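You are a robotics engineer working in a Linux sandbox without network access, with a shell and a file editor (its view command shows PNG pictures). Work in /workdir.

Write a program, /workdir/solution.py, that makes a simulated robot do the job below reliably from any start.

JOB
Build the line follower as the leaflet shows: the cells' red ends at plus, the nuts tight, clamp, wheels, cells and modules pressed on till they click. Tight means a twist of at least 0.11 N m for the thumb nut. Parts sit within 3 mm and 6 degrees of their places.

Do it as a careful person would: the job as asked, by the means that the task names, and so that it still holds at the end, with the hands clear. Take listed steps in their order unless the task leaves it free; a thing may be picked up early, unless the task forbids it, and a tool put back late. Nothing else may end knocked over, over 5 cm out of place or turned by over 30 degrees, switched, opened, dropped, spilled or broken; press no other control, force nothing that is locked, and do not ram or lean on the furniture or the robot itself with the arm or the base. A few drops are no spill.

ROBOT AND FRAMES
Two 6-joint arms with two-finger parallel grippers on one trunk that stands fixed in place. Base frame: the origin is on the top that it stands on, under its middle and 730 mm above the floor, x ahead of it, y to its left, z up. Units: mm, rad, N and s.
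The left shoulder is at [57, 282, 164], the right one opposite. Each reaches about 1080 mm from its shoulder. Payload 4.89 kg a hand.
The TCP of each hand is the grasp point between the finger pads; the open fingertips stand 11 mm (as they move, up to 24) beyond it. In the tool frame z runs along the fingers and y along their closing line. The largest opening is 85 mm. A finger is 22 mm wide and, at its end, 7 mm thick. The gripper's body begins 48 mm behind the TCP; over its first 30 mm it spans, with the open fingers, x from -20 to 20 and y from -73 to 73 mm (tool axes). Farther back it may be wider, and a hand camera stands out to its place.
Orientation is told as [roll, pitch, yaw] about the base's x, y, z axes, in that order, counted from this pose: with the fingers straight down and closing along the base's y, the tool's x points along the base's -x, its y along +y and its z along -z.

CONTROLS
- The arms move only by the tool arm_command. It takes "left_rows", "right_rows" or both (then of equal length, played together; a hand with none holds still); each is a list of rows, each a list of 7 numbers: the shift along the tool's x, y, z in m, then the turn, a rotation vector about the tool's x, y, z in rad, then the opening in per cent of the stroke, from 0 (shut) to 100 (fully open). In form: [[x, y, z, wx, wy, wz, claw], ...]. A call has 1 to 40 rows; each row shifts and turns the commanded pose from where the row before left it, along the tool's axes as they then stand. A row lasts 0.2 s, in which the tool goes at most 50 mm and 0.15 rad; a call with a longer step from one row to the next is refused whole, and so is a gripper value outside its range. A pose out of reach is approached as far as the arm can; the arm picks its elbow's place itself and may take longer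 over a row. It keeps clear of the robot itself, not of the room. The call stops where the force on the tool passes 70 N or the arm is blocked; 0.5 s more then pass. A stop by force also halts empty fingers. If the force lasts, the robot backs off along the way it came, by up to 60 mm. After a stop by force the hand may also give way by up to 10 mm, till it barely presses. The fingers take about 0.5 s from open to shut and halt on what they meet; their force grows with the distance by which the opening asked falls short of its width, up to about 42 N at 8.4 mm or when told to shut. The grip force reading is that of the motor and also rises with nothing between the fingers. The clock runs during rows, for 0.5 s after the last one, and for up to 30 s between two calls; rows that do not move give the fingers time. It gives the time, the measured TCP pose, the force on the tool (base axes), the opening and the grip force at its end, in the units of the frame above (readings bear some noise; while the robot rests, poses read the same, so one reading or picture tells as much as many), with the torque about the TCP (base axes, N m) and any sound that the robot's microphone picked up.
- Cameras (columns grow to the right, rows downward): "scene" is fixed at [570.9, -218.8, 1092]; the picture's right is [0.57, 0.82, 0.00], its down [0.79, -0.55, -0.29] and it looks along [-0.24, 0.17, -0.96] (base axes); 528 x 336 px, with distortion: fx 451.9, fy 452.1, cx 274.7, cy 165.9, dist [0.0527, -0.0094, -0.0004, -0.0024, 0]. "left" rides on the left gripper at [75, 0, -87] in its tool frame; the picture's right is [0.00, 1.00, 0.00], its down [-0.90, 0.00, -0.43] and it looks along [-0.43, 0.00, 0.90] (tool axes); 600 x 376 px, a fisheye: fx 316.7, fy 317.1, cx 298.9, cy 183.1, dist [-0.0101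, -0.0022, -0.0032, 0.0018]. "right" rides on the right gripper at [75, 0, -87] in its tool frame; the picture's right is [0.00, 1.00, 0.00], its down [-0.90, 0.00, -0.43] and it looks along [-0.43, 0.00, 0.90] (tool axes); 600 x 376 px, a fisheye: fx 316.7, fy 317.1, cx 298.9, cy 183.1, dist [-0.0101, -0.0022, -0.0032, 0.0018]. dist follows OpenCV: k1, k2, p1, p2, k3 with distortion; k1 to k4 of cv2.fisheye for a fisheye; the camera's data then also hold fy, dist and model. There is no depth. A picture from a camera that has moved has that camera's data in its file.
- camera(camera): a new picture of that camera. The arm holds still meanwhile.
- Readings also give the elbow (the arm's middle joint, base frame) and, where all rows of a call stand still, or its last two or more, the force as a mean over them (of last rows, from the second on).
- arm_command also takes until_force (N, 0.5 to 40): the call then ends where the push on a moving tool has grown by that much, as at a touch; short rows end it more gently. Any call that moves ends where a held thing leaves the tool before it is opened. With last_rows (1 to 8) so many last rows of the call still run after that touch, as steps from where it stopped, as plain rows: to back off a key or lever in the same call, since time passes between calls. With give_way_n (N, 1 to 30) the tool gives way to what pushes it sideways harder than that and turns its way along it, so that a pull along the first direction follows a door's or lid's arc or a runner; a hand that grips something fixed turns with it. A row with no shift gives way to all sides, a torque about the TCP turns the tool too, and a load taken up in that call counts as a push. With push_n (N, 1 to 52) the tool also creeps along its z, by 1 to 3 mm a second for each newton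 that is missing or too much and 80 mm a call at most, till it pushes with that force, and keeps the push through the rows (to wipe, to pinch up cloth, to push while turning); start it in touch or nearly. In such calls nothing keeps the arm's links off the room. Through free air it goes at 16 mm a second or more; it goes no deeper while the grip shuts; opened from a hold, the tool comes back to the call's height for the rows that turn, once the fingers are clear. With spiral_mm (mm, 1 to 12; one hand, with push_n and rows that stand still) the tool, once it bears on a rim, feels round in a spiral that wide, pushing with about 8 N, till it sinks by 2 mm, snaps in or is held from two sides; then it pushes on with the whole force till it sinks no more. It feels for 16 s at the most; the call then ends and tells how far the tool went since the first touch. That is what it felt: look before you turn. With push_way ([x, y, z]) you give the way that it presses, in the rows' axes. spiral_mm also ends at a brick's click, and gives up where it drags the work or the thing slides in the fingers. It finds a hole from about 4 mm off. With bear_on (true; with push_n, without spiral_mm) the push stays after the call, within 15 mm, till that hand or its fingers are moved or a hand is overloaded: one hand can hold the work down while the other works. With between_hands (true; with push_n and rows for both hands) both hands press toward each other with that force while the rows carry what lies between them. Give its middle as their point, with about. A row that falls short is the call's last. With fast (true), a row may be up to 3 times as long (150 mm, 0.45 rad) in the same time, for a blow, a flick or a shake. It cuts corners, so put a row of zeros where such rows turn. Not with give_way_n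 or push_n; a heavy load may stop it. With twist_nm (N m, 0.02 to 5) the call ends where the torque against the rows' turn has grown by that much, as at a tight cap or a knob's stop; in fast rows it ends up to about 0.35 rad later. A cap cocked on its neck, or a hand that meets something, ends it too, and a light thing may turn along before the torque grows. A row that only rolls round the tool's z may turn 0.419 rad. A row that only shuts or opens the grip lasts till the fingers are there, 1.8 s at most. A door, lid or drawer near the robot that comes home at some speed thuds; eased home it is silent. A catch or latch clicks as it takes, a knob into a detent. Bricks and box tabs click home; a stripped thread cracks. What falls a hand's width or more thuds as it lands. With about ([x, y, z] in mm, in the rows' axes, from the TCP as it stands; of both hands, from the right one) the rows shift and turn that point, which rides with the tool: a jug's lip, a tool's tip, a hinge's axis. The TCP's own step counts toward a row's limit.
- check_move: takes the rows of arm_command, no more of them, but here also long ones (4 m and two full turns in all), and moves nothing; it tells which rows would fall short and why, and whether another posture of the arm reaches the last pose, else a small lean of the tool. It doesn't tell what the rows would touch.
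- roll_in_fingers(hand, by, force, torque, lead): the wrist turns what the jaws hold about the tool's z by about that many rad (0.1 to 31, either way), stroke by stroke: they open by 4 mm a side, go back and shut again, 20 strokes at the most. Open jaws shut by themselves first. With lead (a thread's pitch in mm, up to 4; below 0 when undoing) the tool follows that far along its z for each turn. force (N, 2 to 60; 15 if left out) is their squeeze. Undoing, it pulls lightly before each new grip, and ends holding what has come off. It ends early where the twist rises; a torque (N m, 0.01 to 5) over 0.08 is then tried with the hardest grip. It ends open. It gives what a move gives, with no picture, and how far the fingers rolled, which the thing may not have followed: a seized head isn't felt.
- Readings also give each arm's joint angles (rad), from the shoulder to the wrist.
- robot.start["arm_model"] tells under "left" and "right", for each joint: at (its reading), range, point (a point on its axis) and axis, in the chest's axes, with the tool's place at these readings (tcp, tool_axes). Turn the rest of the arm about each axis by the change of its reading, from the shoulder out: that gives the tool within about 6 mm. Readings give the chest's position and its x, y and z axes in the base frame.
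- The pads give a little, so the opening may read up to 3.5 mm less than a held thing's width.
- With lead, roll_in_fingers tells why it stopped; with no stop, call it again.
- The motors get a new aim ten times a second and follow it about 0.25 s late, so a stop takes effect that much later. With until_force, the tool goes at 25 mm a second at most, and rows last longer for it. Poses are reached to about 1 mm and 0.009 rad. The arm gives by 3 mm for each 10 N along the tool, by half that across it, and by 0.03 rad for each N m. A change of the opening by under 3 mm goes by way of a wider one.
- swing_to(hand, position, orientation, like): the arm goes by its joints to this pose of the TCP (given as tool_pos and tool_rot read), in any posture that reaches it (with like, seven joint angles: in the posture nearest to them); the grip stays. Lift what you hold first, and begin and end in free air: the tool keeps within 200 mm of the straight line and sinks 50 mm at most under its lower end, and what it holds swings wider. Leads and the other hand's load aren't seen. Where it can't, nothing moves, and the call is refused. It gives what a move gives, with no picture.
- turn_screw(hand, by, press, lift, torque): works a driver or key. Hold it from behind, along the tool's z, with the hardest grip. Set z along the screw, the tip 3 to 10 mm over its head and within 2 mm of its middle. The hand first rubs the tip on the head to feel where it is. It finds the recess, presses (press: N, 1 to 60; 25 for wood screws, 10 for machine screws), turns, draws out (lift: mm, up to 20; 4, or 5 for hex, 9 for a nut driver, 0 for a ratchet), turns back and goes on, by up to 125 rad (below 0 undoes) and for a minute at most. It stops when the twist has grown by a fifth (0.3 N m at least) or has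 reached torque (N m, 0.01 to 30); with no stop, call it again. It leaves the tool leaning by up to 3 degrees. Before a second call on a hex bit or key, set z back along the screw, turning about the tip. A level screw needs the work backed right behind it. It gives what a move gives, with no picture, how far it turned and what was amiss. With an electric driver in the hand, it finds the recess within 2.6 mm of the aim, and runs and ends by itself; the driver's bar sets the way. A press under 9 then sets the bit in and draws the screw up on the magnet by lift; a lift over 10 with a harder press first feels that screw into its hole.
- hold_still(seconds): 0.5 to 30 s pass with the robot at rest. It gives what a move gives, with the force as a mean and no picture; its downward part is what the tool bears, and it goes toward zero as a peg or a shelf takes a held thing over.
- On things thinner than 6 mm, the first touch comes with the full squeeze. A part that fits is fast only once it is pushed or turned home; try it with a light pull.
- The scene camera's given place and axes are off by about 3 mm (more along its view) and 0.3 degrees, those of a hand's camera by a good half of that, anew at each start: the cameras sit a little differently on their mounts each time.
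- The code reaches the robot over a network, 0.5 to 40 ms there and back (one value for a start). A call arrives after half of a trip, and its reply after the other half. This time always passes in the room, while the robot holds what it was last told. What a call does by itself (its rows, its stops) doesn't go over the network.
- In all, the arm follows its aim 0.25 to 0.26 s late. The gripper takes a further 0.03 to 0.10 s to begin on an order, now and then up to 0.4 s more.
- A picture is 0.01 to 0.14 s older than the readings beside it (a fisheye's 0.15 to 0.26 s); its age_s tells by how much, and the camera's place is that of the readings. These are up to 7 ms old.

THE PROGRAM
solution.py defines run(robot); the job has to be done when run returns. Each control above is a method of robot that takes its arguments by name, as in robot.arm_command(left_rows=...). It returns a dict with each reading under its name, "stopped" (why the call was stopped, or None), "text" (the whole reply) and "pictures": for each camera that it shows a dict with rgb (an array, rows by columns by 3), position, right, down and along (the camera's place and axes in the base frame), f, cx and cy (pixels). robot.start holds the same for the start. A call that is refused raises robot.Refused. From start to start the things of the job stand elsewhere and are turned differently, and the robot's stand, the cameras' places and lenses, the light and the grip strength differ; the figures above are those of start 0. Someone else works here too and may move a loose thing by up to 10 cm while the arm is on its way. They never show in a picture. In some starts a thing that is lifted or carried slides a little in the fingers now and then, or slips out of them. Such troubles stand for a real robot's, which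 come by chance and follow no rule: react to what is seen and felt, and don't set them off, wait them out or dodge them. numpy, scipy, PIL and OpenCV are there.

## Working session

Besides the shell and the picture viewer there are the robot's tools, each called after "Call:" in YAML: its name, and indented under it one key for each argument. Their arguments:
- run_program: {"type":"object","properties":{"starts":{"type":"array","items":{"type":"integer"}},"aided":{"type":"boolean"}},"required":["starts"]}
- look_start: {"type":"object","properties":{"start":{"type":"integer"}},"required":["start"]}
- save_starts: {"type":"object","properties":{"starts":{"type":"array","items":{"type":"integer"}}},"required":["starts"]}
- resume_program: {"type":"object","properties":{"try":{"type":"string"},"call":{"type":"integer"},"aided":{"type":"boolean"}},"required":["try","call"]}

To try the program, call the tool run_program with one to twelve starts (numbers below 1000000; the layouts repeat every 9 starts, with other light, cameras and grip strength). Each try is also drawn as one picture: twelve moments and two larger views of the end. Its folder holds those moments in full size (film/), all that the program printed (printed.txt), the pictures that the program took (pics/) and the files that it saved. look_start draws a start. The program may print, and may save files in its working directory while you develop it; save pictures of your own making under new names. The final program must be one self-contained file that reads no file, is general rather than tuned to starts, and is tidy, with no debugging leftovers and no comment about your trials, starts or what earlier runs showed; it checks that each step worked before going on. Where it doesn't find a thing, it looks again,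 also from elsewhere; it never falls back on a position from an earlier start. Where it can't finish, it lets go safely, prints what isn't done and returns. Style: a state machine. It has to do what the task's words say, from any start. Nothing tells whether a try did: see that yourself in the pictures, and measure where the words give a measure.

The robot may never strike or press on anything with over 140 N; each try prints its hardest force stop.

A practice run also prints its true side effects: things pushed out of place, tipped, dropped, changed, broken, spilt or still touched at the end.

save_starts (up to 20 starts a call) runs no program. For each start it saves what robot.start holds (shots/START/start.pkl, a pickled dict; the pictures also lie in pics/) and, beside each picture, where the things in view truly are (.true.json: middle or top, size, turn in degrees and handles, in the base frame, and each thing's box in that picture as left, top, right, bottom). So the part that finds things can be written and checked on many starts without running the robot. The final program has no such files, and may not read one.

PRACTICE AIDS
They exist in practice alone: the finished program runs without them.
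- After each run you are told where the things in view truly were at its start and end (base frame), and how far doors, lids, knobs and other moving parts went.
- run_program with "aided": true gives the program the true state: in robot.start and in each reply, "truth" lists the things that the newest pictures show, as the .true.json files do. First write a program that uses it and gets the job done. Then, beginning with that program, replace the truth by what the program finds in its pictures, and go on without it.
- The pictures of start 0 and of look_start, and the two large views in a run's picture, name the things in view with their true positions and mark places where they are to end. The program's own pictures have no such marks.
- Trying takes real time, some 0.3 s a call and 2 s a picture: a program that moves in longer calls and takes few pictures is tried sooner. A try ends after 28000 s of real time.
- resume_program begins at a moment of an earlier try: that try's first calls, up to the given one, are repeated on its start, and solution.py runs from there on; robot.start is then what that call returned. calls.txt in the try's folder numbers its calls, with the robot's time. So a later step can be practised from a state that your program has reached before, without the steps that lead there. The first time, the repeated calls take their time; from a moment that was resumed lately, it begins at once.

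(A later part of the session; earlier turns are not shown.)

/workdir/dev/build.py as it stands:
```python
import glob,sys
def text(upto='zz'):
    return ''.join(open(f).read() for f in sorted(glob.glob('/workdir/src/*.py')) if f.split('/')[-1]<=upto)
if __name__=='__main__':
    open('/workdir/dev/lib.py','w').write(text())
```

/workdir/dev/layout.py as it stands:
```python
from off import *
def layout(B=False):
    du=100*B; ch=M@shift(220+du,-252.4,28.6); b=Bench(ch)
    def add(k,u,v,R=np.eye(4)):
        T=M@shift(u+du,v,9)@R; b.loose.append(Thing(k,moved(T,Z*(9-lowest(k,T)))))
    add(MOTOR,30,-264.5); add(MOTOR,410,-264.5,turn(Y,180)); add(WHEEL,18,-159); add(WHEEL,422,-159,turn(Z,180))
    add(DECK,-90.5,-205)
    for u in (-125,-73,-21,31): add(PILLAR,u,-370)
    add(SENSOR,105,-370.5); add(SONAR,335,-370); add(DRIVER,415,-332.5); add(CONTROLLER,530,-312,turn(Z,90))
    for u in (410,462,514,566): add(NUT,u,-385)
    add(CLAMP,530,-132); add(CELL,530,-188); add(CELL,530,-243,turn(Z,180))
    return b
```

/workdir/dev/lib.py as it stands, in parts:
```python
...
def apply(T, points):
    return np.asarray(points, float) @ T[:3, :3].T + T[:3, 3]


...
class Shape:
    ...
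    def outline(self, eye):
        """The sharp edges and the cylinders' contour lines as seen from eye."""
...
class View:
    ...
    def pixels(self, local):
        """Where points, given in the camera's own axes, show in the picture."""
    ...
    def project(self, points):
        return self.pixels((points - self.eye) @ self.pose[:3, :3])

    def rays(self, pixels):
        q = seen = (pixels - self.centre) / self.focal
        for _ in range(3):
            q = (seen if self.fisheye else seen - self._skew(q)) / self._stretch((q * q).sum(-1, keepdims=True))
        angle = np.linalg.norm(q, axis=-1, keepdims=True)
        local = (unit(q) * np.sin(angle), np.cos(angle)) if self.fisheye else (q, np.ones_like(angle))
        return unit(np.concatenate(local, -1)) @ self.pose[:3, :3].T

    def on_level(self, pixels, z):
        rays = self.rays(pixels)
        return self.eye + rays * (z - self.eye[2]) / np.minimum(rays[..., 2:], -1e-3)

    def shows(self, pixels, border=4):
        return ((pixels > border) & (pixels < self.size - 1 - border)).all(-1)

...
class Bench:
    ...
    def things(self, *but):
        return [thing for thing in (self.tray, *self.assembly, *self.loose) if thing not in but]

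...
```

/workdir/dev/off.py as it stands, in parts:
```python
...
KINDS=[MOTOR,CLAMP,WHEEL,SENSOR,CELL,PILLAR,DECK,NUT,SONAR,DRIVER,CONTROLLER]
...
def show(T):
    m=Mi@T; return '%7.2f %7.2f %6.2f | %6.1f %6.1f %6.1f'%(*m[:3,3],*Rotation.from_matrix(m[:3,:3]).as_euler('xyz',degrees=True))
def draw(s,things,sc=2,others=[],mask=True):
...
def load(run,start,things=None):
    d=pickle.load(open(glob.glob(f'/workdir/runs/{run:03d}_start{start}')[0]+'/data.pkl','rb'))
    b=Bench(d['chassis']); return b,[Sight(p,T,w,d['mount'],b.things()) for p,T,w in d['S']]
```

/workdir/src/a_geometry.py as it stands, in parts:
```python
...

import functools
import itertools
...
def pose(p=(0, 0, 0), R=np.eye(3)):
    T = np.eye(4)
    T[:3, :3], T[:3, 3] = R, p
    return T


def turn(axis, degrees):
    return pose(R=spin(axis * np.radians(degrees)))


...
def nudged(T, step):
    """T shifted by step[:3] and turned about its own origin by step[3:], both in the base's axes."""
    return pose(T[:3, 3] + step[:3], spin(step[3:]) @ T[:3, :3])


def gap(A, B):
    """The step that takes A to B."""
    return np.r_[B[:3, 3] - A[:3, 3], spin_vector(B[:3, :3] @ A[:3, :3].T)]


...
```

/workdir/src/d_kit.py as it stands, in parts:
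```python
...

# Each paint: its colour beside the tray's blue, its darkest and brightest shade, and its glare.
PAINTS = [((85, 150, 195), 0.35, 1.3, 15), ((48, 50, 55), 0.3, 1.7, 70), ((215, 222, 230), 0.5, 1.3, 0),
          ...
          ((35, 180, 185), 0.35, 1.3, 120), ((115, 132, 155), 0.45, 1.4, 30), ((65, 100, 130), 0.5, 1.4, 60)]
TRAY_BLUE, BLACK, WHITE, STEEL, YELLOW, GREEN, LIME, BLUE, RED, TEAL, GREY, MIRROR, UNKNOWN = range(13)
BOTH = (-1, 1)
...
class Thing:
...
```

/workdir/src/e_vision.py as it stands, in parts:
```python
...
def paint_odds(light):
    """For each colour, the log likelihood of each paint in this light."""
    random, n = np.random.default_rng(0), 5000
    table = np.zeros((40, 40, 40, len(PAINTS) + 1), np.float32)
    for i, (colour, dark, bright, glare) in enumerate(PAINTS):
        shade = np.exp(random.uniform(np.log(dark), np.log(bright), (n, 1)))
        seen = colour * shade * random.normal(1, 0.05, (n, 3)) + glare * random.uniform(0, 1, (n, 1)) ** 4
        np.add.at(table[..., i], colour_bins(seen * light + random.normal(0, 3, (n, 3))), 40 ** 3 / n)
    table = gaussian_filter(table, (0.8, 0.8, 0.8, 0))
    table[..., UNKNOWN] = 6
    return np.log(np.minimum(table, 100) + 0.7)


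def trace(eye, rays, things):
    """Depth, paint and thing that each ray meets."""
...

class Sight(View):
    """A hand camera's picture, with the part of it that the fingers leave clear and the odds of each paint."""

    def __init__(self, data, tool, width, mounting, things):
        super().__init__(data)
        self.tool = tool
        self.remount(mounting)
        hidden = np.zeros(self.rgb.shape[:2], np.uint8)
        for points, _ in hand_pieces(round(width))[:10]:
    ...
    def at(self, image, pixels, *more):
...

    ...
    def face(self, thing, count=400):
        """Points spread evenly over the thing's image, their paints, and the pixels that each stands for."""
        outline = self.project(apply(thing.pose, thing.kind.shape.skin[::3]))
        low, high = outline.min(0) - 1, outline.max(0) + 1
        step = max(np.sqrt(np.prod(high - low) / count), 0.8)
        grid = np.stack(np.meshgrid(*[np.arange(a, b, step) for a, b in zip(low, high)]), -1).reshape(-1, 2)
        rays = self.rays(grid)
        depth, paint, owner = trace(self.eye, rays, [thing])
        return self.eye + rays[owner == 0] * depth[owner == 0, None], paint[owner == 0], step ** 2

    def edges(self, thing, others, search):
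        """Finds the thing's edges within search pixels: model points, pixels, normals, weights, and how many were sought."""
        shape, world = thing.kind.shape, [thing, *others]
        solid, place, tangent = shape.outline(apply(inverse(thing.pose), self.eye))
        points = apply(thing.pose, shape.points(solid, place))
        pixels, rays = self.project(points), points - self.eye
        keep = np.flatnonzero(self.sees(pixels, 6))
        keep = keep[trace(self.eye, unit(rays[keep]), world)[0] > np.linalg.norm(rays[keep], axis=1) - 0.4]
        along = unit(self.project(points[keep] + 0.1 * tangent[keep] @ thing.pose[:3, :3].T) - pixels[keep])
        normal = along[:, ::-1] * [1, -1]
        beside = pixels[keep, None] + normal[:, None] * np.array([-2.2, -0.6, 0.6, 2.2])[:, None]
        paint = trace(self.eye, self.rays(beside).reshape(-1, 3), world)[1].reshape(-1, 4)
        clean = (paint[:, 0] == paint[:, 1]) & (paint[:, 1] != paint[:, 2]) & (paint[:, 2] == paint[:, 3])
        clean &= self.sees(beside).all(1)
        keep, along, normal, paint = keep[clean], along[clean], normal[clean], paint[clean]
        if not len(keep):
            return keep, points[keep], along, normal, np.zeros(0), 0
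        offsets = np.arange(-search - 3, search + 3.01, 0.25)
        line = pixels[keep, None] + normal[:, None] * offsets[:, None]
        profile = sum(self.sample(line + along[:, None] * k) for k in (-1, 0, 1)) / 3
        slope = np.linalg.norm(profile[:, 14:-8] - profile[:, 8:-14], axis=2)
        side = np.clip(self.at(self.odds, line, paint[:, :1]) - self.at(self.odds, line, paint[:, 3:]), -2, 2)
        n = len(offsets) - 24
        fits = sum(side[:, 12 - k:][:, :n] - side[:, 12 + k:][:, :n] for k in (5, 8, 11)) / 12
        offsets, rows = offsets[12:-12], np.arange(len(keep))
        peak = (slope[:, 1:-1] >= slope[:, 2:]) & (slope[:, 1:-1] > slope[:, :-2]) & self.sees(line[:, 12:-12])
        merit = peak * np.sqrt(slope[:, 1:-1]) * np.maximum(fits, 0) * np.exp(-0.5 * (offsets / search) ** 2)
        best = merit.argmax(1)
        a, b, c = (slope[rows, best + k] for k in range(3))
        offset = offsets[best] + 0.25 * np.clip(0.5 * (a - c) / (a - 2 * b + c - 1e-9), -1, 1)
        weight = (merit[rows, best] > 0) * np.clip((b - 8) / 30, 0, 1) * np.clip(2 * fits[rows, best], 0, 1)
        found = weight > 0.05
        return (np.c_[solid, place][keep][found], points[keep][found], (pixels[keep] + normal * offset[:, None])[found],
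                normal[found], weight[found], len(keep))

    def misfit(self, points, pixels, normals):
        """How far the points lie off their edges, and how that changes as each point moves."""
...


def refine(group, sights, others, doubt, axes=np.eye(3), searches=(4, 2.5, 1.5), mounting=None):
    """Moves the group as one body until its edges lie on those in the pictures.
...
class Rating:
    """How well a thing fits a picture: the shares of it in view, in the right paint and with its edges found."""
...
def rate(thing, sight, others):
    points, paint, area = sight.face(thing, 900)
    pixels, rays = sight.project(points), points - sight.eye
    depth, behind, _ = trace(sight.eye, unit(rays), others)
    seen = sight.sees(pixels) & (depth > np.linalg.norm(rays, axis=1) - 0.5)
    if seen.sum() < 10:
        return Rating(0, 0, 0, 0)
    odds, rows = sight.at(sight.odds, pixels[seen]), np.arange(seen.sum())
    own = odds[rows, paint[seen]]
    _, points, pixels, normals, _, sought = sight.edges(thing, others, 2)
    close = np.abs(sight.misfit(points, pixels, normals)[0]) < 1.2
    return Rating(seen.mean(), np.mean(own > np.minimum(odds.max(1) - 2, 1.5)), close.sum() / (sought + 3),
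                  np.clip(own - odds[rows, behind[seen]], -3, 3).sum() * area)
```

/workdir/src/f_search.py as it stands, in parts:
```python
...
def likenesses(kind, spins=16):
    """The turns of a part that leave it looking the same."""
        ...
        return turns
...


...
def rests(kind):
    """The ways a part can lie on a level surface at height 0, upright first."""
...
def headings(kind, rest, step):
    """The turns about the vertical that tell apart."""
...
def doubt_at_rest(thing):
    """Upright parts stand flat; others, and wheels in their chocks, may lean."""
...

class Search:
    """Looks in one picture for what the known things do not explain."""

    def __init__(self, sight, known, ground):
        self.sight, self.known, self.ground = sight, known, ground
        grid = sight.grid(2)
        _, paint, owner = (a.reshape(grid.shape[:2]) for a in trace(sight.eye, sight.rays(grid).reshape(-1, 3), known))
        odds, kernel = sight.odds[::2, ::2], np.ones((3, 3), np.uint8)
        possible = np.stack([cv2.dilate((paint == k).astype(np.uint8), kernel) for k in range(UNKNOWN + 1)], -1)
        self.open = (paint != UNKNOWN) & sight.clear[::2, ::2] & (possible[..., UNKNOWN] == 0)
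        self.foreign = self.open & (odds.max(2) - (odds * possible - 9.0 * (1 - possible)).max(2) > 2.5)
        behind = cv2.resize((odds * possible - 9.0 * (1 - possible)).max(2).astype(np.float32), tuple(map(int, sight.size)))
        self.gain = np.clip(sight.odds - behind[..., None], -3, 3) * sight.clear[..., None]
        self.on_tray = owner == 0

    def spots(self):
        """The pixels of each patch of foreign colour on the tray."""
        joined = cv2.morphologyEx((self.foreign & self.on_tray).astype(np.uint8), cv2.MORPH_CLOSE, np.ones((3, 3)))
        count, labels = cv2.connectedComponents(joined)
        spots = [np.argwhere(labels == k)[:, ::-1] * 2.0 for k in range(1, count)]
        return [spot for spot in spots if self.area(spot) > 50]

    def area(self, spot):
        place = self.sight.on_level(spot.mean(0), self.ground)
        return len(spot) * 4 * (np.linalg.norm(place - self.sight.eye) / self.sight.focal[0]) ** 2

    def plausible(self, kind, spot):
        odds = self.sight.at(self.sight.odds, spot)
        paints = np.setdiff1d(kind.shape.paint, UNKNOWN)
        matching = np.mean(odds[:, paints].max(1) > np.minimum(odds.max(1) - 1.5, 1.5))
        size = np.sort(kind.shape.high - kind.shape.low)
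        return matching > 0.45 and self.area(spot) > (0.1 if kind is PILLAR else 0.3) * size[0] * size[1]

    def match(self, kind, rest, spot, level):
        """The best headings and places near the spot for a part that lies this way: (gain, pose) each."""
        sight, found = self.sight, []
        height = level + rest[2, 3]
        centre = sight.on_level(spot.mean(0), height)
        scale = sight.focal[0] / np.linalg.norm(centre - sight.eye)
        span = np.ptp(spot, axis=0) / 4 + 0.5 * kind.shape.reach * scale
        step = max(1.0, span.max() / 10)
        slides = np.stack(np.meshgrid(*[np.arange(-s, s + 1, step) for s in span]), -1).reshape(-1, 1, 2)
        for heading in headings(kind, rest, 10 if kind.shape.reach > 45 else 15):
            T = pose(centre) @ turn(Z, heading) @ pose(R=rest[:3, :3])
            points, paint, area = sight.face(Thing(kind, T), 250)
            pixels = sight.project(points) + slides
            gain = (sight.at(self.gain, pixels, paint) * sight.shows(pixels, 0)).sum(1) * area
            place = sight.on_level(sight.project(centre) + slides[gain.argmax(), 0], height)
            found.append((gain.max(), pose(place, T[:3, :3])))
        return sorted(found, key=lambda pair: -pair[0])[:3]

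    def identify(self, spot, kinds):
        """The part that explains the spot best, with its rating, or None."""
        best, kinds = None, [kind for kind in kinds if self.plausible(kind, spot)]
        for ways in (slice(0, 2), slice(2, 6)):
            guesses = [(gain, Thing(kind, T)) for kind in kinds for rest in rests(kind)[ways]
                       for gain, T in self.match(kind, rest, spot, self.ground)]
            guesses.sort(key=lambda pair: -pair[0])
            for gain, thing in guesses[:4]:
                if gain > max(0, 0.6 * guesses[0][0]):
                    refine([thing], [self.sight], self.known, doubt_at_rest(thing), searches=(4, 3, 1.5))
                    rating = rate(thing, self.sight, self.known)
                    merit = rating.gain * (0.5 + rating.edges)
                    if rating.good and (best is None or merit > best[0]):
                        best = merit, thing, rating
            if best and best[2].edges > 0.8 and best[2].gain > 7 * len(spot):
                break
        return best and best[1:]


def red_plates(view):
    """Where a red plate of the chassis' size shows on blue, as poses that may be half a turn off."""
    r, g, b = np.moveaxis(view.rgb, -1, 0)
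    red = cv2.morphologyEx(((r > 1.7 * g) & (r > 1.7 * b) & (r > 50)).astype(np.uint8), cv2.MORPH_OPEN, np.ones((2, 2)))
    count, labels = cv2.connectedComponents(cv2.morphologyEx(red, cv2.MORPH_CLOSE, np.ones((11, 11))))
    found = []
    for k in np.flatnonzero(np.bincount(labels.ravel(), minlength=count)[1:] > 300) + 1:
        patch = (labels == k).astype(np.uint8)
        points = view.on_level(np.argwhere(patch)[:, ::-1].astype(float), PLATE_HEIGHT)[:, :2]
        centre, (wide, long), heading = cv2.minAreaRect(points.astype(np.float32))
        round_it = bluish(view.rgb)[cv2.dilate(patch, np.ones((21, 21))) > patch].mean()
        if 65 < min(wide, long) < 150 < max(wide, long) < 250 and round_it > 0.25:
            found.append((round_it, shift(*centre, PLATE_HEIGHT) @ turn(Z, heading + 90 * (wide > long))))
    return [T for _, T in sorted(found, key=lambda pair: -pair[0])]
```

```bash
cd /workdir; python - <<'E'
def rep(a,b):
    global s
    assert a in s,a; s=s.replace(a,b)
p='/workdir/src/d_kit.py'; s=open(p).read()
i=s.index('# Each paint:'); j=s.index('TRAY_BLUE, BLACK, WHITE')
s=s[:i]+'''# Each paint: its colour beside the tray's blue, its darkest shade, and its glare.
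PAINTS = [((85, 150, 195), 0.3, 12), ((19, 26, 33), 0.4, 100), ((162, 186, 194), 0.5, 50), ((127, 153, 173), 0.35, 120),
          ((160, 152, 15), 0.15, 130), ((25, 112, 60), 0.55, 150), ((48, 167, 86), 0.3, 60), ((29, 70, 150), 0.42, 140),
          ((154, 35, 32), 0.42, 100), ((22, 156, 163), 0.42, 125), ((109, 133, 153), 0.27, 45), ((52, 92, 124), 0.5, 170)]
'''+s[j:]
open(p,'w').write(s)
p='/workdir/src/e_vision.py'; s=open(p).read()
rep('''    for i, (colour, dark, bright, glare) in enumerate(PAINTS):
        shade = np.exp(random.uniform(np.log(dark), np.log(bright), (n, 1)))
        seen = colour * shade * random.normal(1, 0.05, (n, 3)) + glare * random.uniform(0, 1, (n, 1)) ** 4
''','''    for i, (colour, dark, glare) in enumerate(PAINTS):
        seen = colour * random.uniform(dark, 1.25, (n, 1)) * random.normal(1, 0.05, (n, 3))
        seen += glare * np.array([0.87, 1, 1.06]) * random.uniform(0, 1, (n, 1)) ** 4
''')
rep('''            return keep, points[keep], along, normal, np.zeros(0), 0
''','''            return Edges(np.zeros((0, 4)), points[keep], along, normal, np.zeros(0), np.zeros(0))
''')
rep('''        found = weight > 0.05
        return (np.c_[solid, place][keep][found], points[keep][found], (pixels[keep] + normal * offset[:, None])[found],
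                normal[found], weight[found], len(keep))
''','''        return Edges(np.c_[solid, place][keep], points[keep], pixels[keep] + normal * offset[:, None], normal, weight,
                     np.where((paint >= MIRROR).any(1), 0.3, 1))
''')
rep('''"""Finds the thing's edges within search pixels: model points, pixels, normals, weights, and how many were sought."""''','''"""Finds the thing's edges within search pixels of where they should be."""''')
rep('''class Sight(View):''','''# Points on a shape's edges, where each was found and how surely, and how plain it should have been.
Edges = collections.namedtuple("Edges", "sample points pixels normals weights plain")


class Sight(View):''')
rep('''    _, points, pixels, normals, _, sought = sight.edges(thing, others, 2)
    close = np.abs(sight.misfit(points, pixels, normals)[0]) < 1.2
    return Rating(seen.mean(), np.mean(own > np.minimum(odds.max(1) - 2, 1.5)), close.sum() / (sought + 3),
''','''    edges = sight.edges(thing, others, 2)
    close = (np.abs(sight.misfit(edges.points, edges.pixels, edges.normals)[0]) < 1.2) & (edges.weights > 0.05)
    return Rating(seen.mean(), np.mean(own > np.minimum(odds.max(1) - 2, 1.5)), close @ edges.plain / (edges.plain.sum() + 3),
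''')
open(p,'w').write(s)
p='/workdir/src/a_geometry.py'; s=open(p).read()
rep("import functools","import collections\nimport functools")
open(p,'w').write(s)
p='/workdir/src/f_search.py'; s=open(p).read()
i=s.index('class Search:'); j=s.index('def red_plates(')
s=s[:i]+'''class Search:
    """Looks in one picture for parts on the tray that the known things do not explain."""

    def __init__(self, sight, known, ground):
        self.sight, self.known, self.ground = sight, list(known), ground
        grid, kernel = sight.grid(2), np.ones((3, 3), np.uint8)
        _, paint, owner = (a.reshape(grid.shape[:2]) for a in trace(sight.eye, sight.rays(grid).reshape(-1, 3), known))
        possible = np.stack([cv2.dilate((paint == k).astype(np.uint8), kernel) for k in range(UNKNOWN + 1)], -1)
        odds, clear = sight.odds[::2, ::2], sight.clear[::2, ::2]
        expected = np.where(possible, odds, -9).max(2).astype(np.float32)
        foreign = clear & (owner == 0) & (odds.max(2) - expected > 2.5)
        self.foreign = cv2.morphologyEx(foreign.astype(np.uint8), cv2.MORPH_CLOSE, kernel)
        self.inside = cv2.erode(clear.astype(np.uint8), kernel, borderValue=0) > 0
        self.gain = np.clip(sight.odds - cv2.resize(expected, sight.clear.shape[::-1])[..., None], -3, 3)
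        self.gain *= (sight.clear & sight.shows(sight.grid(1), 0))[..., None]

    def spots(self):
        """The pixels of each patch of foreign colour that shows whole, the largest first."""
        count, labels = cv2.connectedComponents(self.foreign)
        spots = [np.argwhere(labels == k)[:, ::-1] * 2.0 for k in range(1, count) if self.inside[labels == k].all()]
        return sorted((spot for spot in spots if self.area(spot) > 60), key=len, reverse=True)

    def area(self, spot):
        place = self.sight.on_level(spot.mean(0), self.ground)
        return len(spot) * 4 * (np.linalg.norm(place - self.sight.eye) / self.sight.focal[0]) ** 2

    def plausible(self, kind, spot):
        odds = self.sight.at(self.sight.odds, spot)
        paints = np.setdiff1d(kind.shape.paint, UNKNOWN)
        matching = np.mean(odds[:, paints].max(1) > np.minimum(odds.max(1) - 1.5, 1.5))
        size = np.sort(kind.shape.high - kind.shape.low)
        return matching > 0.45 and self.area(spot) > 0.3 * size[0] * size[1]

    def slide(self, kind, T, span):
        """The best place within span pixels for a part that is turned like T: its gain and its pose."""
        sight, steps = self.sight, np.unique(np.rint(np.linspace(-span, span, 15)).astype(int))
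        points, paint, area = sight.face(Thing(kind, T), 220)
        x, y = (np.clip(a[:, None] + steps, 0, n - 1) for a, n in zip(np.rint(sight.project(points)).astype(int).T, sight.size))
        gain = self.gain[y[:, None], x[:, :, None], paint[:, None, None]].sum(0) * area
        by = steps[list(np.unravel_index(gain.argmax(), gain.shape))]
        return gain.max(), pose(sight.on_level(sight.project(T[:3, 3]) + by, T[2, 3]), T[:3, :3])

    def match(self, kind, rest, spot):
        """The best poses near the spot for a part that lies this way, with their gains."""
        centre = self.sight.on_level(spot.mean(0), self.ground + rest[2, 3])
        reach = kind.shape.reach * self.sight.focal[0] / np.linalg.norm(centre - self.sight.eye)
        span = 0.3 * reach + max(reach - np.linalg.norm(np.ptp(spot, axis=0)) / 2, 0)
        coarse = [self.slide(kind, pose(centre) @ turn(Z, heading) @ pose(R=rest[:3, :3]), span)
                  for heading in headings(kind, rest, 15)]
        coarse.sort(key=lambda pair: -pair[0])
        other_way = [pair for pair in coarse if np.abs(pair[1] - coarse[0][1])[:3, :3].max() > 0.7]
        return [max((self.slide(kind, nudged(T, np.r_[0, 0, 0, Z * a]), span / 6) for a in (-0.09, 0, 0.09)),
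                    key=lambda pair: pair[0]) for _, T in coarse[:1] + other_way[:1]]

    def identify(self, spot, kinds):
        """The part that explains the spot best, or None."""
        best, most, kinds = None, 0, [kind for kind in kinds if self.plausible(kind, spot)]
        for ways in (slice(0, 1), slice(1, 6)):
            guesses = [(gain, Thing(kind, T)) for kind in kinds for rest in rests(kind)[ways]
                       for gain, T in self.match(kind, rest, spot)]
            guesses.sort(key=lambda pair: -pair[0])
            for gain, thing in guesses[:4]:
                if gain > max(0, 0.7 * guesses[0][0]):
                    refine([thing], [self.sight], self.known, doubt_at_rest(thing), searches=(5, 3, 1.5))
                    rating = rate(thing, self.sight, self.known)
                    merit = rating.gain * (0.5 + rating.edges) * (1 if ways.start == 0 else 0.9)
                    if rating.good and rating.seen > 0.8 and merit > most and self.covered(spot, thing) > 0.5:
                        best, most, best.rating = thing, merit, rating
            if best and best.rating.edges > 0.62 and self.covered(spot, best) > 0.75:
                break
        return best

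    def covered(self, spot, thing):
        return np.mean(trace(self.sight.eye, self.sight.rays(spot), [thing])[2] == 0)

    def parts(self, kinds):
        found = []
        for spot in self.spots():
            if sum(self.covered(spot, thing) for thing in found) < 0.4:
                thing = self.identify(spot, kinds)
                if thing:
                    found.append(thing), self.known.append(thing)
        return found


'''+s[j:]
s=s.replace("                        best, most, best.rating = thing, merit, rating","                        best, most, thing.rating = thing, merit, rating")
open(p,'w').write(s)
E
python dev/build.py; cd dev; export OMP_NUM_THREADS=1; cat > t11.py <<'E'
from layout import *
import sys
stat={}
for st in map(int,sys.argv[1:]):
    c,S=load(17,st); b=layout(st%9 in (2,5)); seen={}; t0=time.time()
    for i,s in enumerate(S[7:]):
        for th in Search(s,c.things(),c.ground).parts(KINDS):
            tr=min(b.loose,key=lambda x:np.linalg.norm(x.place-th.place)); r=th.rating
            err=min(np.degrees(np.linalg.norm(gap(tr.pose@L,th.pose)[3:])) for L in likenesses(tr.kind,72))
            if tr.kind is th.kind and np.linalg.norm(tr.place-th.place)<5 and err<8:
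                seen[tr]=seen.get(tr,0)+1; stat.setdefault(th.kind.name,[]).append((r.paint,r.edges))
            else: print('  BAD view',i,th.kind.name,'near',tr.kind.name,show(th.pose),'s %.2f p %.2f e %.2f g %.0f'%(r.seen,r.paint,r.edges,r.gain))
    print(st,'%.1f s'%(time.time()-t0),' '.join('%s:%d'%(t.kind.name[:5],seen.get(t,0)) for t in b.loose))
for k,v in stat.items(): print('%-13s'%k,np.min(v,0),np.median(v,0))
E
python t11.py 1 3 5 8
```

```text
1 48.0 s motor:2 motor:3 wheel:0 wheel:0 top d:1 pilla:1 pilla:1 pilla:2 pilla:1 line :1 sonar:1 motor:1 contr:1 thumb:2 thumb:1 thumb:1 thumb:1 clamp:1 cell:2 cell:2
  BAD view 1 motor near motor  409.07 -263.79  20.05 |    0.0   -0.0    0.0 s 1.00 p 0.62 e 0.54 g 5052
3 60.2 s motor:2 motor:2 wheel:0 wheel:0 top d:1 pilla:1 pilla:1 pilla:2 pilla:1 line :1 sonar:1 motor:1 contr:0 thumb:2 thumb:0 thumb:0 thumb:0 clamp:1 cell:1 cell:2
5 45.0 s motor:2 motor:2 wheel:0 wheel:0 top d:1 pilla:1 pilla:1 pilla:1 pilla:1 line :1 sonar:1 motor:1 contr:1 thumb:2 thumb:0 thumb:1 thumb:0 clamp:1 cell:1 cell:2
  BAD view 1 motor near motor  411.28 -262.98  20.08 |    0.0    0.0    0.0 s 1.00 p 0.62 e 0.51 g 4756
8 34.3 s motor:2 motor:2 wheel:0 wheel:0 top d:1 pilla:1 pilla:1 pilla:2 pilla:1 line :1 sonar:1 motor:2 contr:1 thumb:2 thumb:1 thumb:2 thumb:1 clamp:1 cell:1 cell:2
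controller    [0.88 0.81] [0.88 0.85]
cell          [0.91 0.88] [0.94 0.94]
clamp         [0.94 0.93] [0.94 0.96]
thumb nut     [0.85 0.92] [0.91 0.94]
motor         [0.62 0.57] [0.82 0.65]
motor driver  [0.76 0.89] [0.8  0.93]
sonar         [0.92 0.94] [0.93 0.95]
line sensor   [0.88 0.94] [0.89 0.95]
pillar        [1.   0.81] [1.   0.87]
top deck      [0.98 0.93] [0.99 0.94]
```

```bash
cd /workdir/dev; export OMP_NUM_THREADS=1; cat > t12.py <<'E'
from layout import *
import cProfile,pstats
c,S=load(17,3); ims=[]
pr=cProfile.Profile(); pr.enable()
for s in (S[7],S[8],S[12]):
    se=Search(s,c.things(),c.ground); f=se.parts(KINDS)
    im=draw(s,f,1); m=cv2.resize(se.foreign,(600,376),interpolation=0)>0; im2=im.copy(); im2[m]=(0,0,255)
    for sp in se.spots(): im2[sp[:,1].astype(int),sp[:,0].astype(int)]=(255,255,255)
    ims+=[im,im2]
pr.disable(); pstats.Stats(pr).sort_stats('cumtime').print_stats(14)
grid(ims[::2]+ims[1::2],3)
E
python t12.py | cut -c1-130 | tail -20
```

```text
   Ordered by: cumulative time
   List reduced from 266 to 14 due to restriction <14>

   ncalls  tottime  percall  cumtime  percall filename:lineno(function)
        3    0.001    0.000   45.751   15.250 /workdir/dev/lib.py:883(parts)
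       18    0.022    0.001   45.707    2.539 /workdir/dev/lib.py:862(identify)
      396    0.341    0.001   39.783    0.100 /workdir/dev/lib.py:850(match)
    10162    8.917    0.001   37.619    0.004 /workdir/dev/lib.py:841(slide)
    10220    1.540    0.000   19.481    0.002 /workdir/dev/lib.py:651(face)
    10807    1.646    0.000   11.027    0.001 /workdir/dev/lib.py:599(trace)
11627/9416    0.040    0.000    7.597    0.001 {built-in method builtins.max}
     2948    0.052    0.000    7.559    0.003 /workdir/dev/lib.py:859(<genexpr>)
    11313    4.649    0.000    7.092    0.001 /workdir/dev/lib.py:138(cast)
    21254    2.127    0.000    5.934    0.000 /workdir/dev/lib.py:209(rays)
    31830    0.597    0.000    5.293    0.000 /workdir/dev/lib.py:206(project)
    31830    1.255    0.000    4.655    0.000 /workdir/dev/lib.py:197(pixels)
       58    0.152    0.003    4.397    0.076 /workdir/dev/lib.py:701(refine)
      232    0.296    0.001    3.926    0.017 /workdir/dev/lib.py:661(edges)
```

View /workdir/v/a.png

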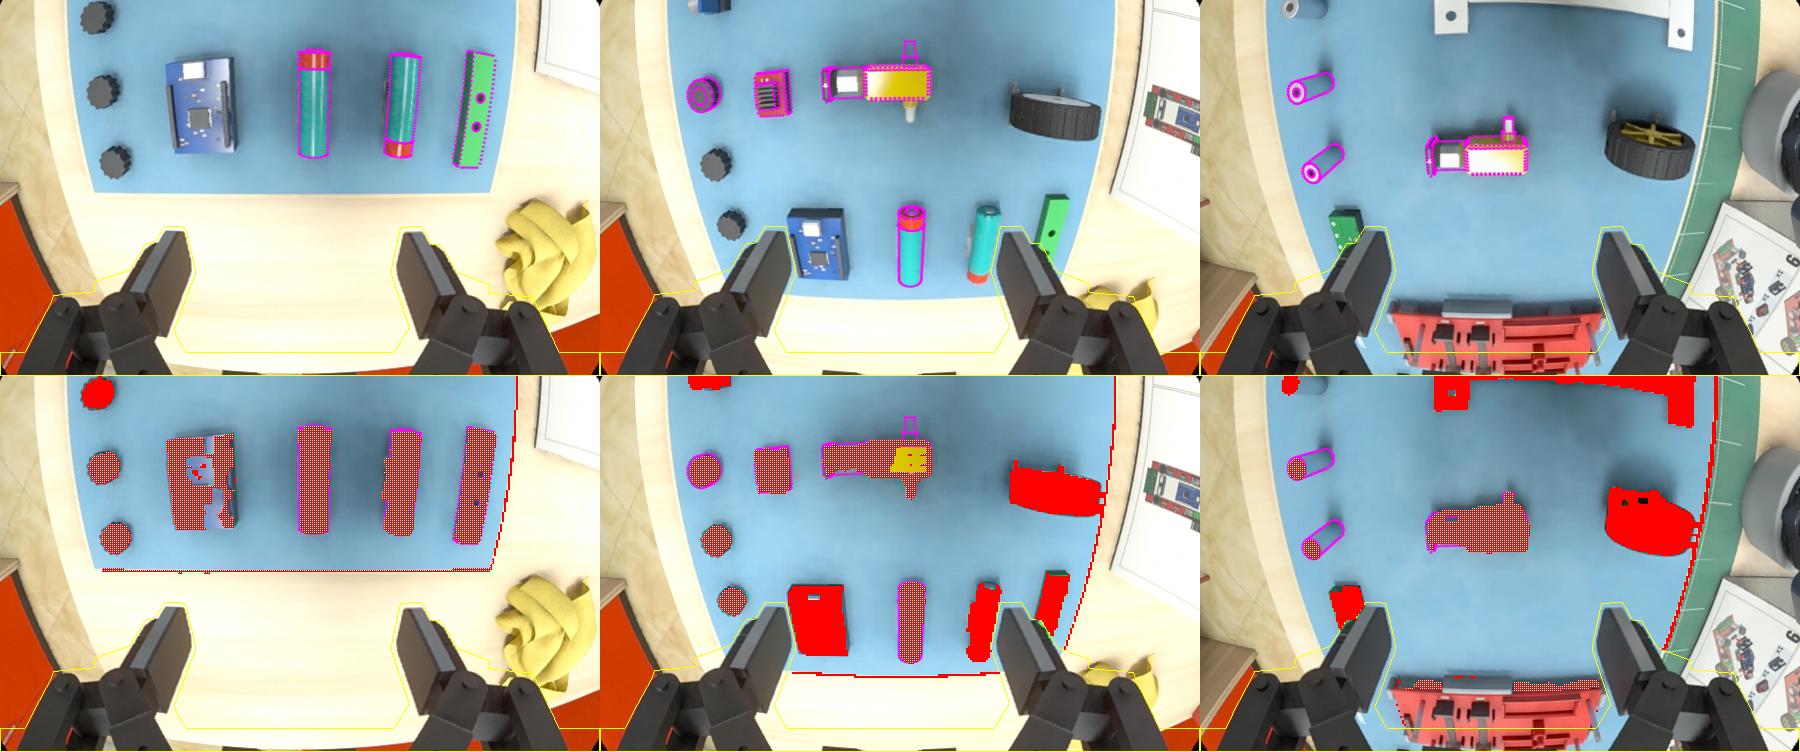

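```bash
cd /workdir; python - <<'E'
def rep(a,b):
    global s
    assert a in s,a; s=s.replace(a,b)
p='/workdir/src/d_kit.py'; s=open(p).read()
rep("((19, 26, 33), 0.4, 100)","((19, 26, 33), 0.4, 115)"); rep("((160, 152, 15), 0.15, 130)","((175, 168, 5), 0.12, 130)")
open(p,'w').write(s)
p='/workdir/src/e_vision.py'; s=open(p).read()
rep("random.uniform(0, 1, (n, 1)) ** 4","random.uniform(0, 1, (n, 1)) ** 3")
rep("outline = self.project(apply(thing.pose, thing.kind.shape.skin[::3]))","outline = self.project(apply(thing.pose, thing.kind.shape.skin[::7]))")
rep("low, high = outline.min(0) - 1, outline.max(0) + 1","low, high = outline.min(0) - 2, outline.max(0) + 2")
open(p,'w').write(s)
p='/workdir/src/f_search.py'; s=open(p).read()
rep('''        foreign = clear & (owner == 0) & (odds.max(2) - expected > 2.5)
        self.foreign = cv2.morphologyEx(foreign.astype(np.uint8), cv2.MORPH_CLOSE, kernel)
''','''        on_tray = cv2.erode(((owner == 0) & (paint == TRAY_BLUE)).astype(np.uint8), kernel, iterations=2) > 0
        foreign = cv2.morphologyEx((clear & on_tray & (expected < 1.5)).astype(np.uint8), cv2.MORPH_CLOSE, kernel)
        self.foreign = cv2.morphologyEx(foreign, cv2.MORPH_OPEN, kernel)
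''')
i=s.index('    def area(self'); j=s.index('    def slide(')
s=s[:i]+'''    def scale(self, spot):
        """The pixels that a millimetre takes up at this spot."""
        return self.sight.focal[0] / np.linalg.norm(self.sight.on_level(spot.mean(0), self.ground + 10) - self.sight.eye)

    def plausible(self, kind, spot):
        """Whether the spot's size and colours suit this kind; of a shiny part only an end may stand out."""
        odds, shape = self.sight.at(self.sight.odds, spot), kind.shape
        matching = odds[:, np.setdiff1d(shape.paint, UNKNOWN)].max(1) > np.minimum(odds.max(1) - 1.5, 1.5)
        narrow, long = np.sort(np.array(cv2.minAreaRect(spot.astype(np.float32))[1]) + 2) / self.scale(spot)
        thin, wide, length = np.sort(shape.high - shape.low)
        return (matching.mean() > 0.55 and 0.55 * (thin if MIRROR in shape.paint else length) < long < 2.6 * shape.reach + 4
                and 0.55 * thin < narrow < 1.3 * np.hypot(thin, wide) + 8)

'''+s[j:]
rep("if self.area(spot) > 60)","if 4 * len(spot) > 50 * self.scale(spot) ** 2)")
rep("reach = kind.shape.reach * self.sight.focal[0] / np.linalg.norm(centre - self.sight.eye)","reach = kind.shape.reach * self.scale(spot)")
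i=s.index('    def identify('); j=s.index('    def covered(')
s=s[:i]+'''    def identify(self, spot, kinds, ways):
        """The part that explains the spot best, or None."""
        guesses = [(gain, Thing(kind, T)) for kind in kinds if self.plausible(kind, spot) for rest in rests(kind)[:ways]
                   for gain, T in self.match(kind, rest, spot)]
        guesses.sort(key=lambda pair: -pair[0])
        best = None
        for gain, thing in guesses[:5]:
            if gain > max(0, 0.7 * guesses[0][0]):
                refine([thing], [self.sight], self.known, doubt_at_rest(thing), searches=(5, 3, 1.5))
                thing.rating = rate(thing, self.sight, self.known)
                if thing.rating.good and thing.rating.seen > 0.8 and self.covered(spot, thing) > 0.5:
                    best = max(best or thing, thing, key=lambda t: t.rating.gain * (0.5 + t.rating.edges))
        return best

'''+s[j:]
rep("def parts(self, kinds):","def parts(self, kinds, ways=2):"); rep("self.identify(spot, kinds)\n","self.identify(spot, kinds, ways)\n")
open(p,'w').write(s)
E
python dev/build.py; cd dev; export OMP_NUM_THREADS=1; python t11.py 1 3 5 8 &  python t11.py 2 4 7 > /tmp/o2; wait; cat /tmp/o2
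```

```text
  BAD view 0 thumb nut near thumb nut  515.36 -386.72  15.87 | -180.0    0.0  135.8 s 1.00 p 0.94 e 0.94 g 1908
  BAD view 0 thumb nut near thumb nut  568.10 -387.12  15.86 |  180.0    0.0  138.1 s 1.00 p 0.94 e 0.94 g 1721
  BAD view 1 thumb nut near thumb nut  411.47 -387.09  15.86 | -180.0   -0.0  137.6 s 1.00 p 0.94 e 0.94 g 1948
  BAD view 1 thumb nut near thumb nut  464.32 -387.26  15.86 |  180.0    0.0  135.6 s 1.00 p 0.93 e 0.94 g 1704
  BAD view 2 thumb nut near thumb nut  413.42 -387.79  15.86 | -180.0    0.0  124.2 s 1.00 p 0.92 e 0.94 g 1312
1 14.7 s motor:2 motor:3 wheel:1 wheel:1 top d:1 pilla:1 pilla:1 pilla:2 pilla:1 line :1 sonar:1 motor:2 contr:1 thumb:0 thumb:0 thumb:1 thumb:0 clamp:1 cell:2 cell:2
  BAD view 0 thumb nut near thumb nut  565.80 -387.00  15.84 | -180.0   -0.0  139.2 s 1.00 p 0.96 e 0.94 g 1924
  BAD view 1 thumb nut near thumb nut  408.72 -386.64  15.84 | -180.0    0.0  138.4 s 1.00 p 0.96 e 0.92 g 2113
  BAD view 1 thumb nut near thumb nut  461.74 -387.00  15.84 |  180.0    0.0  135.9 s 1.00 p 0.96 e 0.94 g 1873
  BAD view 2 thumb nut near thumb nut  410.94 -387.41  15.85 | -180.0    0.0  143.3 s 1.00 p 0.95 e 0.94 g 1525
3 13.3 s motor:2 motor:3 wheel:1 wheel:1 top d:1 pilla:1 pilla:1 pilla:1 pilla:1 line :1 sonar:1 motor:2 contr:2 thumb:0 thumb:0 thumb:2 thumb:0 clamp:1 cell:1 cell:2
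  BAD view 0 thumb nut near thumb nut  614.65 -385.38  15.63 |  180.0   -0.0  135.7 s 1.00 p 0.97 e 0.91 g 2768
  BAD view 0 thumb nut near thumb nut  667.45 -385.78  15.64 | -180.0    0.0  141.5 s 1.00 p 0.97 e 0.92 g 2295
  BAD view 1 thumb nut near thumb nut  563.03 -386.24  15.64 | -180.0    0.0  136.3 s 1.00 p 0.94 e 0.94 g 1824
  BAD view 2 thumb nut near thumb nut  511.93 -386.41  15.64 | -180.0    0.0  115.5 s 1.00 p 0.93 e 0.91 g 1441
5 13.7 s motor:2 motor:3 wheel:1 wheel:1 top d:1 pilla:1 pilla:1 pilla:1 pilla:1 line :1 sonar:1 motor:2 contr:2 thumb:1 thumb:0 thumb:1 thumb:0 clamp:1 cell:1 cell:2
  BAD view 0 thumb nut near thumb nut  514.99 -386.17  15.87 | -180.0    0.0  144.4 s 1.00 p 0.96 e 0.92 g 1968
  BAD view 0 thumb nut near thumb nut  462.55 -385.91  15.87 | -180.0   -0.0  137.3 s 0.94 p 0.95 e 0.92 g 1815
  BAD view 1 thumb nut near thumb nut  411.21 -385.84  15.87 | -180.0    0.0  135.5 s 1.00 p 0.93 e 0.94 g 1848
  BAD view 1 thumb nut near thumb nut  464.19 -386.33  15.87 | -180.0    0.0  149.6 s 1.00 p 0.95 e 0.94 g 1687
  BAD view 1 thumb nut near thumb nut  517.18 -386.75  15.87 | -180.0    0.0  134.8 s 1.00 p 0.94 e 0.94 g 1441
  BAD view 2 thumb nut near thumb nut  413.13 -386.88  15.87 | -180.0    0.0  139.3 s 1.00 p 0.93 e 0.94 g 1317
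8 13.5 s motor:2 motor:3 wheel:1 wheel:1 top d:1 pilla:1 pilla:1 pilla:2 pilla:1 line :1 sonar:1 motor:2 contr:1 thumb:0 thumb:0 thumb:0 thumb:1 clamp:1 cell:1 cell:2
controller    [0.82 0.76] [0.87 0.87]
clamp         [0.93 0.95] [0.95 0.96]
cell          [0.91 0.89] [0.94 0.94]
motor         [0.6  0.57] [0.83 0.68]
wheel         [0.89 0.7 ] [0.95 0.85]
motor driver  [0.69 0.88] [0.79 0.93]
thumb nut     [0.92 0.94] [0.93 0.94]
sonar         [0.94 0.94] [0.94 0.95]
line sensor   [0.88 0.94] [0.9  0.95]
pillar        [0.99 0.81] [1.   0.85]
top deck      [0.96 0.94] [0.99 0.94]
  BAD view 0 thumb nut near thumb nut  613.88 -386.72  15.91 | -180.0    0.0  134.4 s 1.00 p 0.94 e 0.92 g 2385
  BAD view 0 thumb nut near thumb nut  666.70 -386.86  15.91 | -180.0    0.0  138.7 s 1.00 p 0.94 e 0.92 g 1965
  BAD view 1 thumb nut near thumb nut  509.75 -386.96  15.91 | -180.0    0.0  144.8 s 1.00 p 0.94 e 0.94 g 1839
  BAD view 1 thumb nut near thumb nut  562.49 -387.24  15.91 |  180.0    0.0  139.6 s 1.00 p 0.94 e 0.90 g 1652
  BAD view 1 thumb nut near thumb nut  615.13 -387.37  15.91 | -180.0    0.0  133.3 s 1.00 p 0.94 e 0.92 g 1348
  BAD view 2 thumb nut near thumb nut  511.09 -387.25  15.91 | -180.0    0.0  127.8 s 1.00 p 0.91 e 0.94 g 1251
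2 14.6 s motor:2 motor:3 wheel:1 wheel:1 top d:1 pilla:1 pilla:1 pilla:2 pilla:1 line :1 sonar:1 motor:2 contr:2 thumb:0 thumb:0 thumb:0 thumb:0 clamp:1 cell:2 cell:2
  BAD view 0 clamp near clamp  528.98 -131.43  14.05 |  180.0   -0.0 -179.8 s 1.00 p 0.91 e 0.96 g 8054
  BAD view 0 thumb nut near thumb nut  513.70 -386.27  15.83 | -180.0    0.0  132.4 s 1.00 p 0.96 e 0.92 g 1958
  BAD view 0 thumb nut near thumb nut  566.46 -386.44  15.82 |  180.0    0.0  139.3 s 1.00 p 0.96 e 0.92 g 1810
  BAD view 1 thumb nut near thumb nut  409.59 -386.45  15.83 | -180.0    0.0  131.7 s 1.00 p 0.94 e 0.94 g 1971
  BAD view 1 thumb nut near thumb nut  462.41 -386.68  15.83 | -180.0    0.0  139.3 s 1.00 p 0.93 e 0.94 g 1701
  BAD view 1 thumb nut near thumb nut  515.33 -386.82  15.83 | -180.0    0.0  134.8 s 1.00 p 0.94 e 0.94 g 1455
  BAD view 2 thumb nut near thumb nut  411.60 -386.61  15.83 | -180.0    0.0  141.8 s 1.00 p 0.94 e 0.94 g 1347
4 13.7 s motor:2 motor:3 wheel:1 wheel:1 top d:1 pilla:1 pilla:1 pilla:2 pilla:1 line :1 sonar:1 motor:2 contr:1 thumb:0 thumb:0 thumb:0 thumb:0 clamp:0 cell:1 cell:2
  BAD view 0 clamp near clamp  530.10 -131.42  13.79 | -180.0   -0.0 -179.9 s 1.00 p 0.92 e 0.95 g 7823
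  BAD view 0 thumb nut near thumb nut  514.53 -386.40  15.57 | -180.0    0.0  138.9 s 1.00 p 0.95 e 0.94 g 1792
  BAD view 0 thumb nut near thumb nut  567.43 -386.64  15.57 | -180.0   -0.0  132.3 s 1.00 p 0.94 e 0.94 g 1570
  BAD view 1 thumb nut near thumb nut  410.46 -386.18  15.57 | -180.0    0.0  131.3 s 1.00 p 0.95 e 0.92 g 1879
  BAD view 1 thumb nut near thumb nut  463.26 -386.32  15.57 |  180.0    0.0  131.3 s 1.00 p 0.94 e 0.92 g 1680
  BAD view 1 thumb nut near thumb nut  516.14 -386.53  15.57 | -180.0    0.0  139.8 s 1.00 p 0.91 e 0.94 g 1300
  BAD view 2 thumb nut near thumb nut  412.09 -386.74  15.57 | -180.0    0.0  137.8 s 1.00 p 0.90 e 0.94 g 1238
7 12.4 s motor:2 motor:3 wheel:1 wheel:1 top d:1 pilla:1 pilla:1 pilla:2 pilla:1 line :1 sonar:1 motor:2 contr:1 thumb:0 thumb:0 thumb:0 thumb:0 clamp:0 cell:2 cell:2
controller    [0.79 0.72] [0.85 0.8 ]
cell          [0.91 0.86] [0.94 0.92]
clamp         [0.87 0.94] [0.87 0.94]
motor         [0.65 0.55] [0.85 0.68]
wheel         [0.91 0.76] [0.95 0.84]
motor driver  [0.69 0.88] [0.76 0.92]
sonar         [0.93 0.94] [0.94 0.95]
line sensor   [0.88 0.92] [0.89 0.94]
pillar        [1.  0.8] [1.   0.85]
top deck      [0.98 0.94] [1.   0.95]
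```

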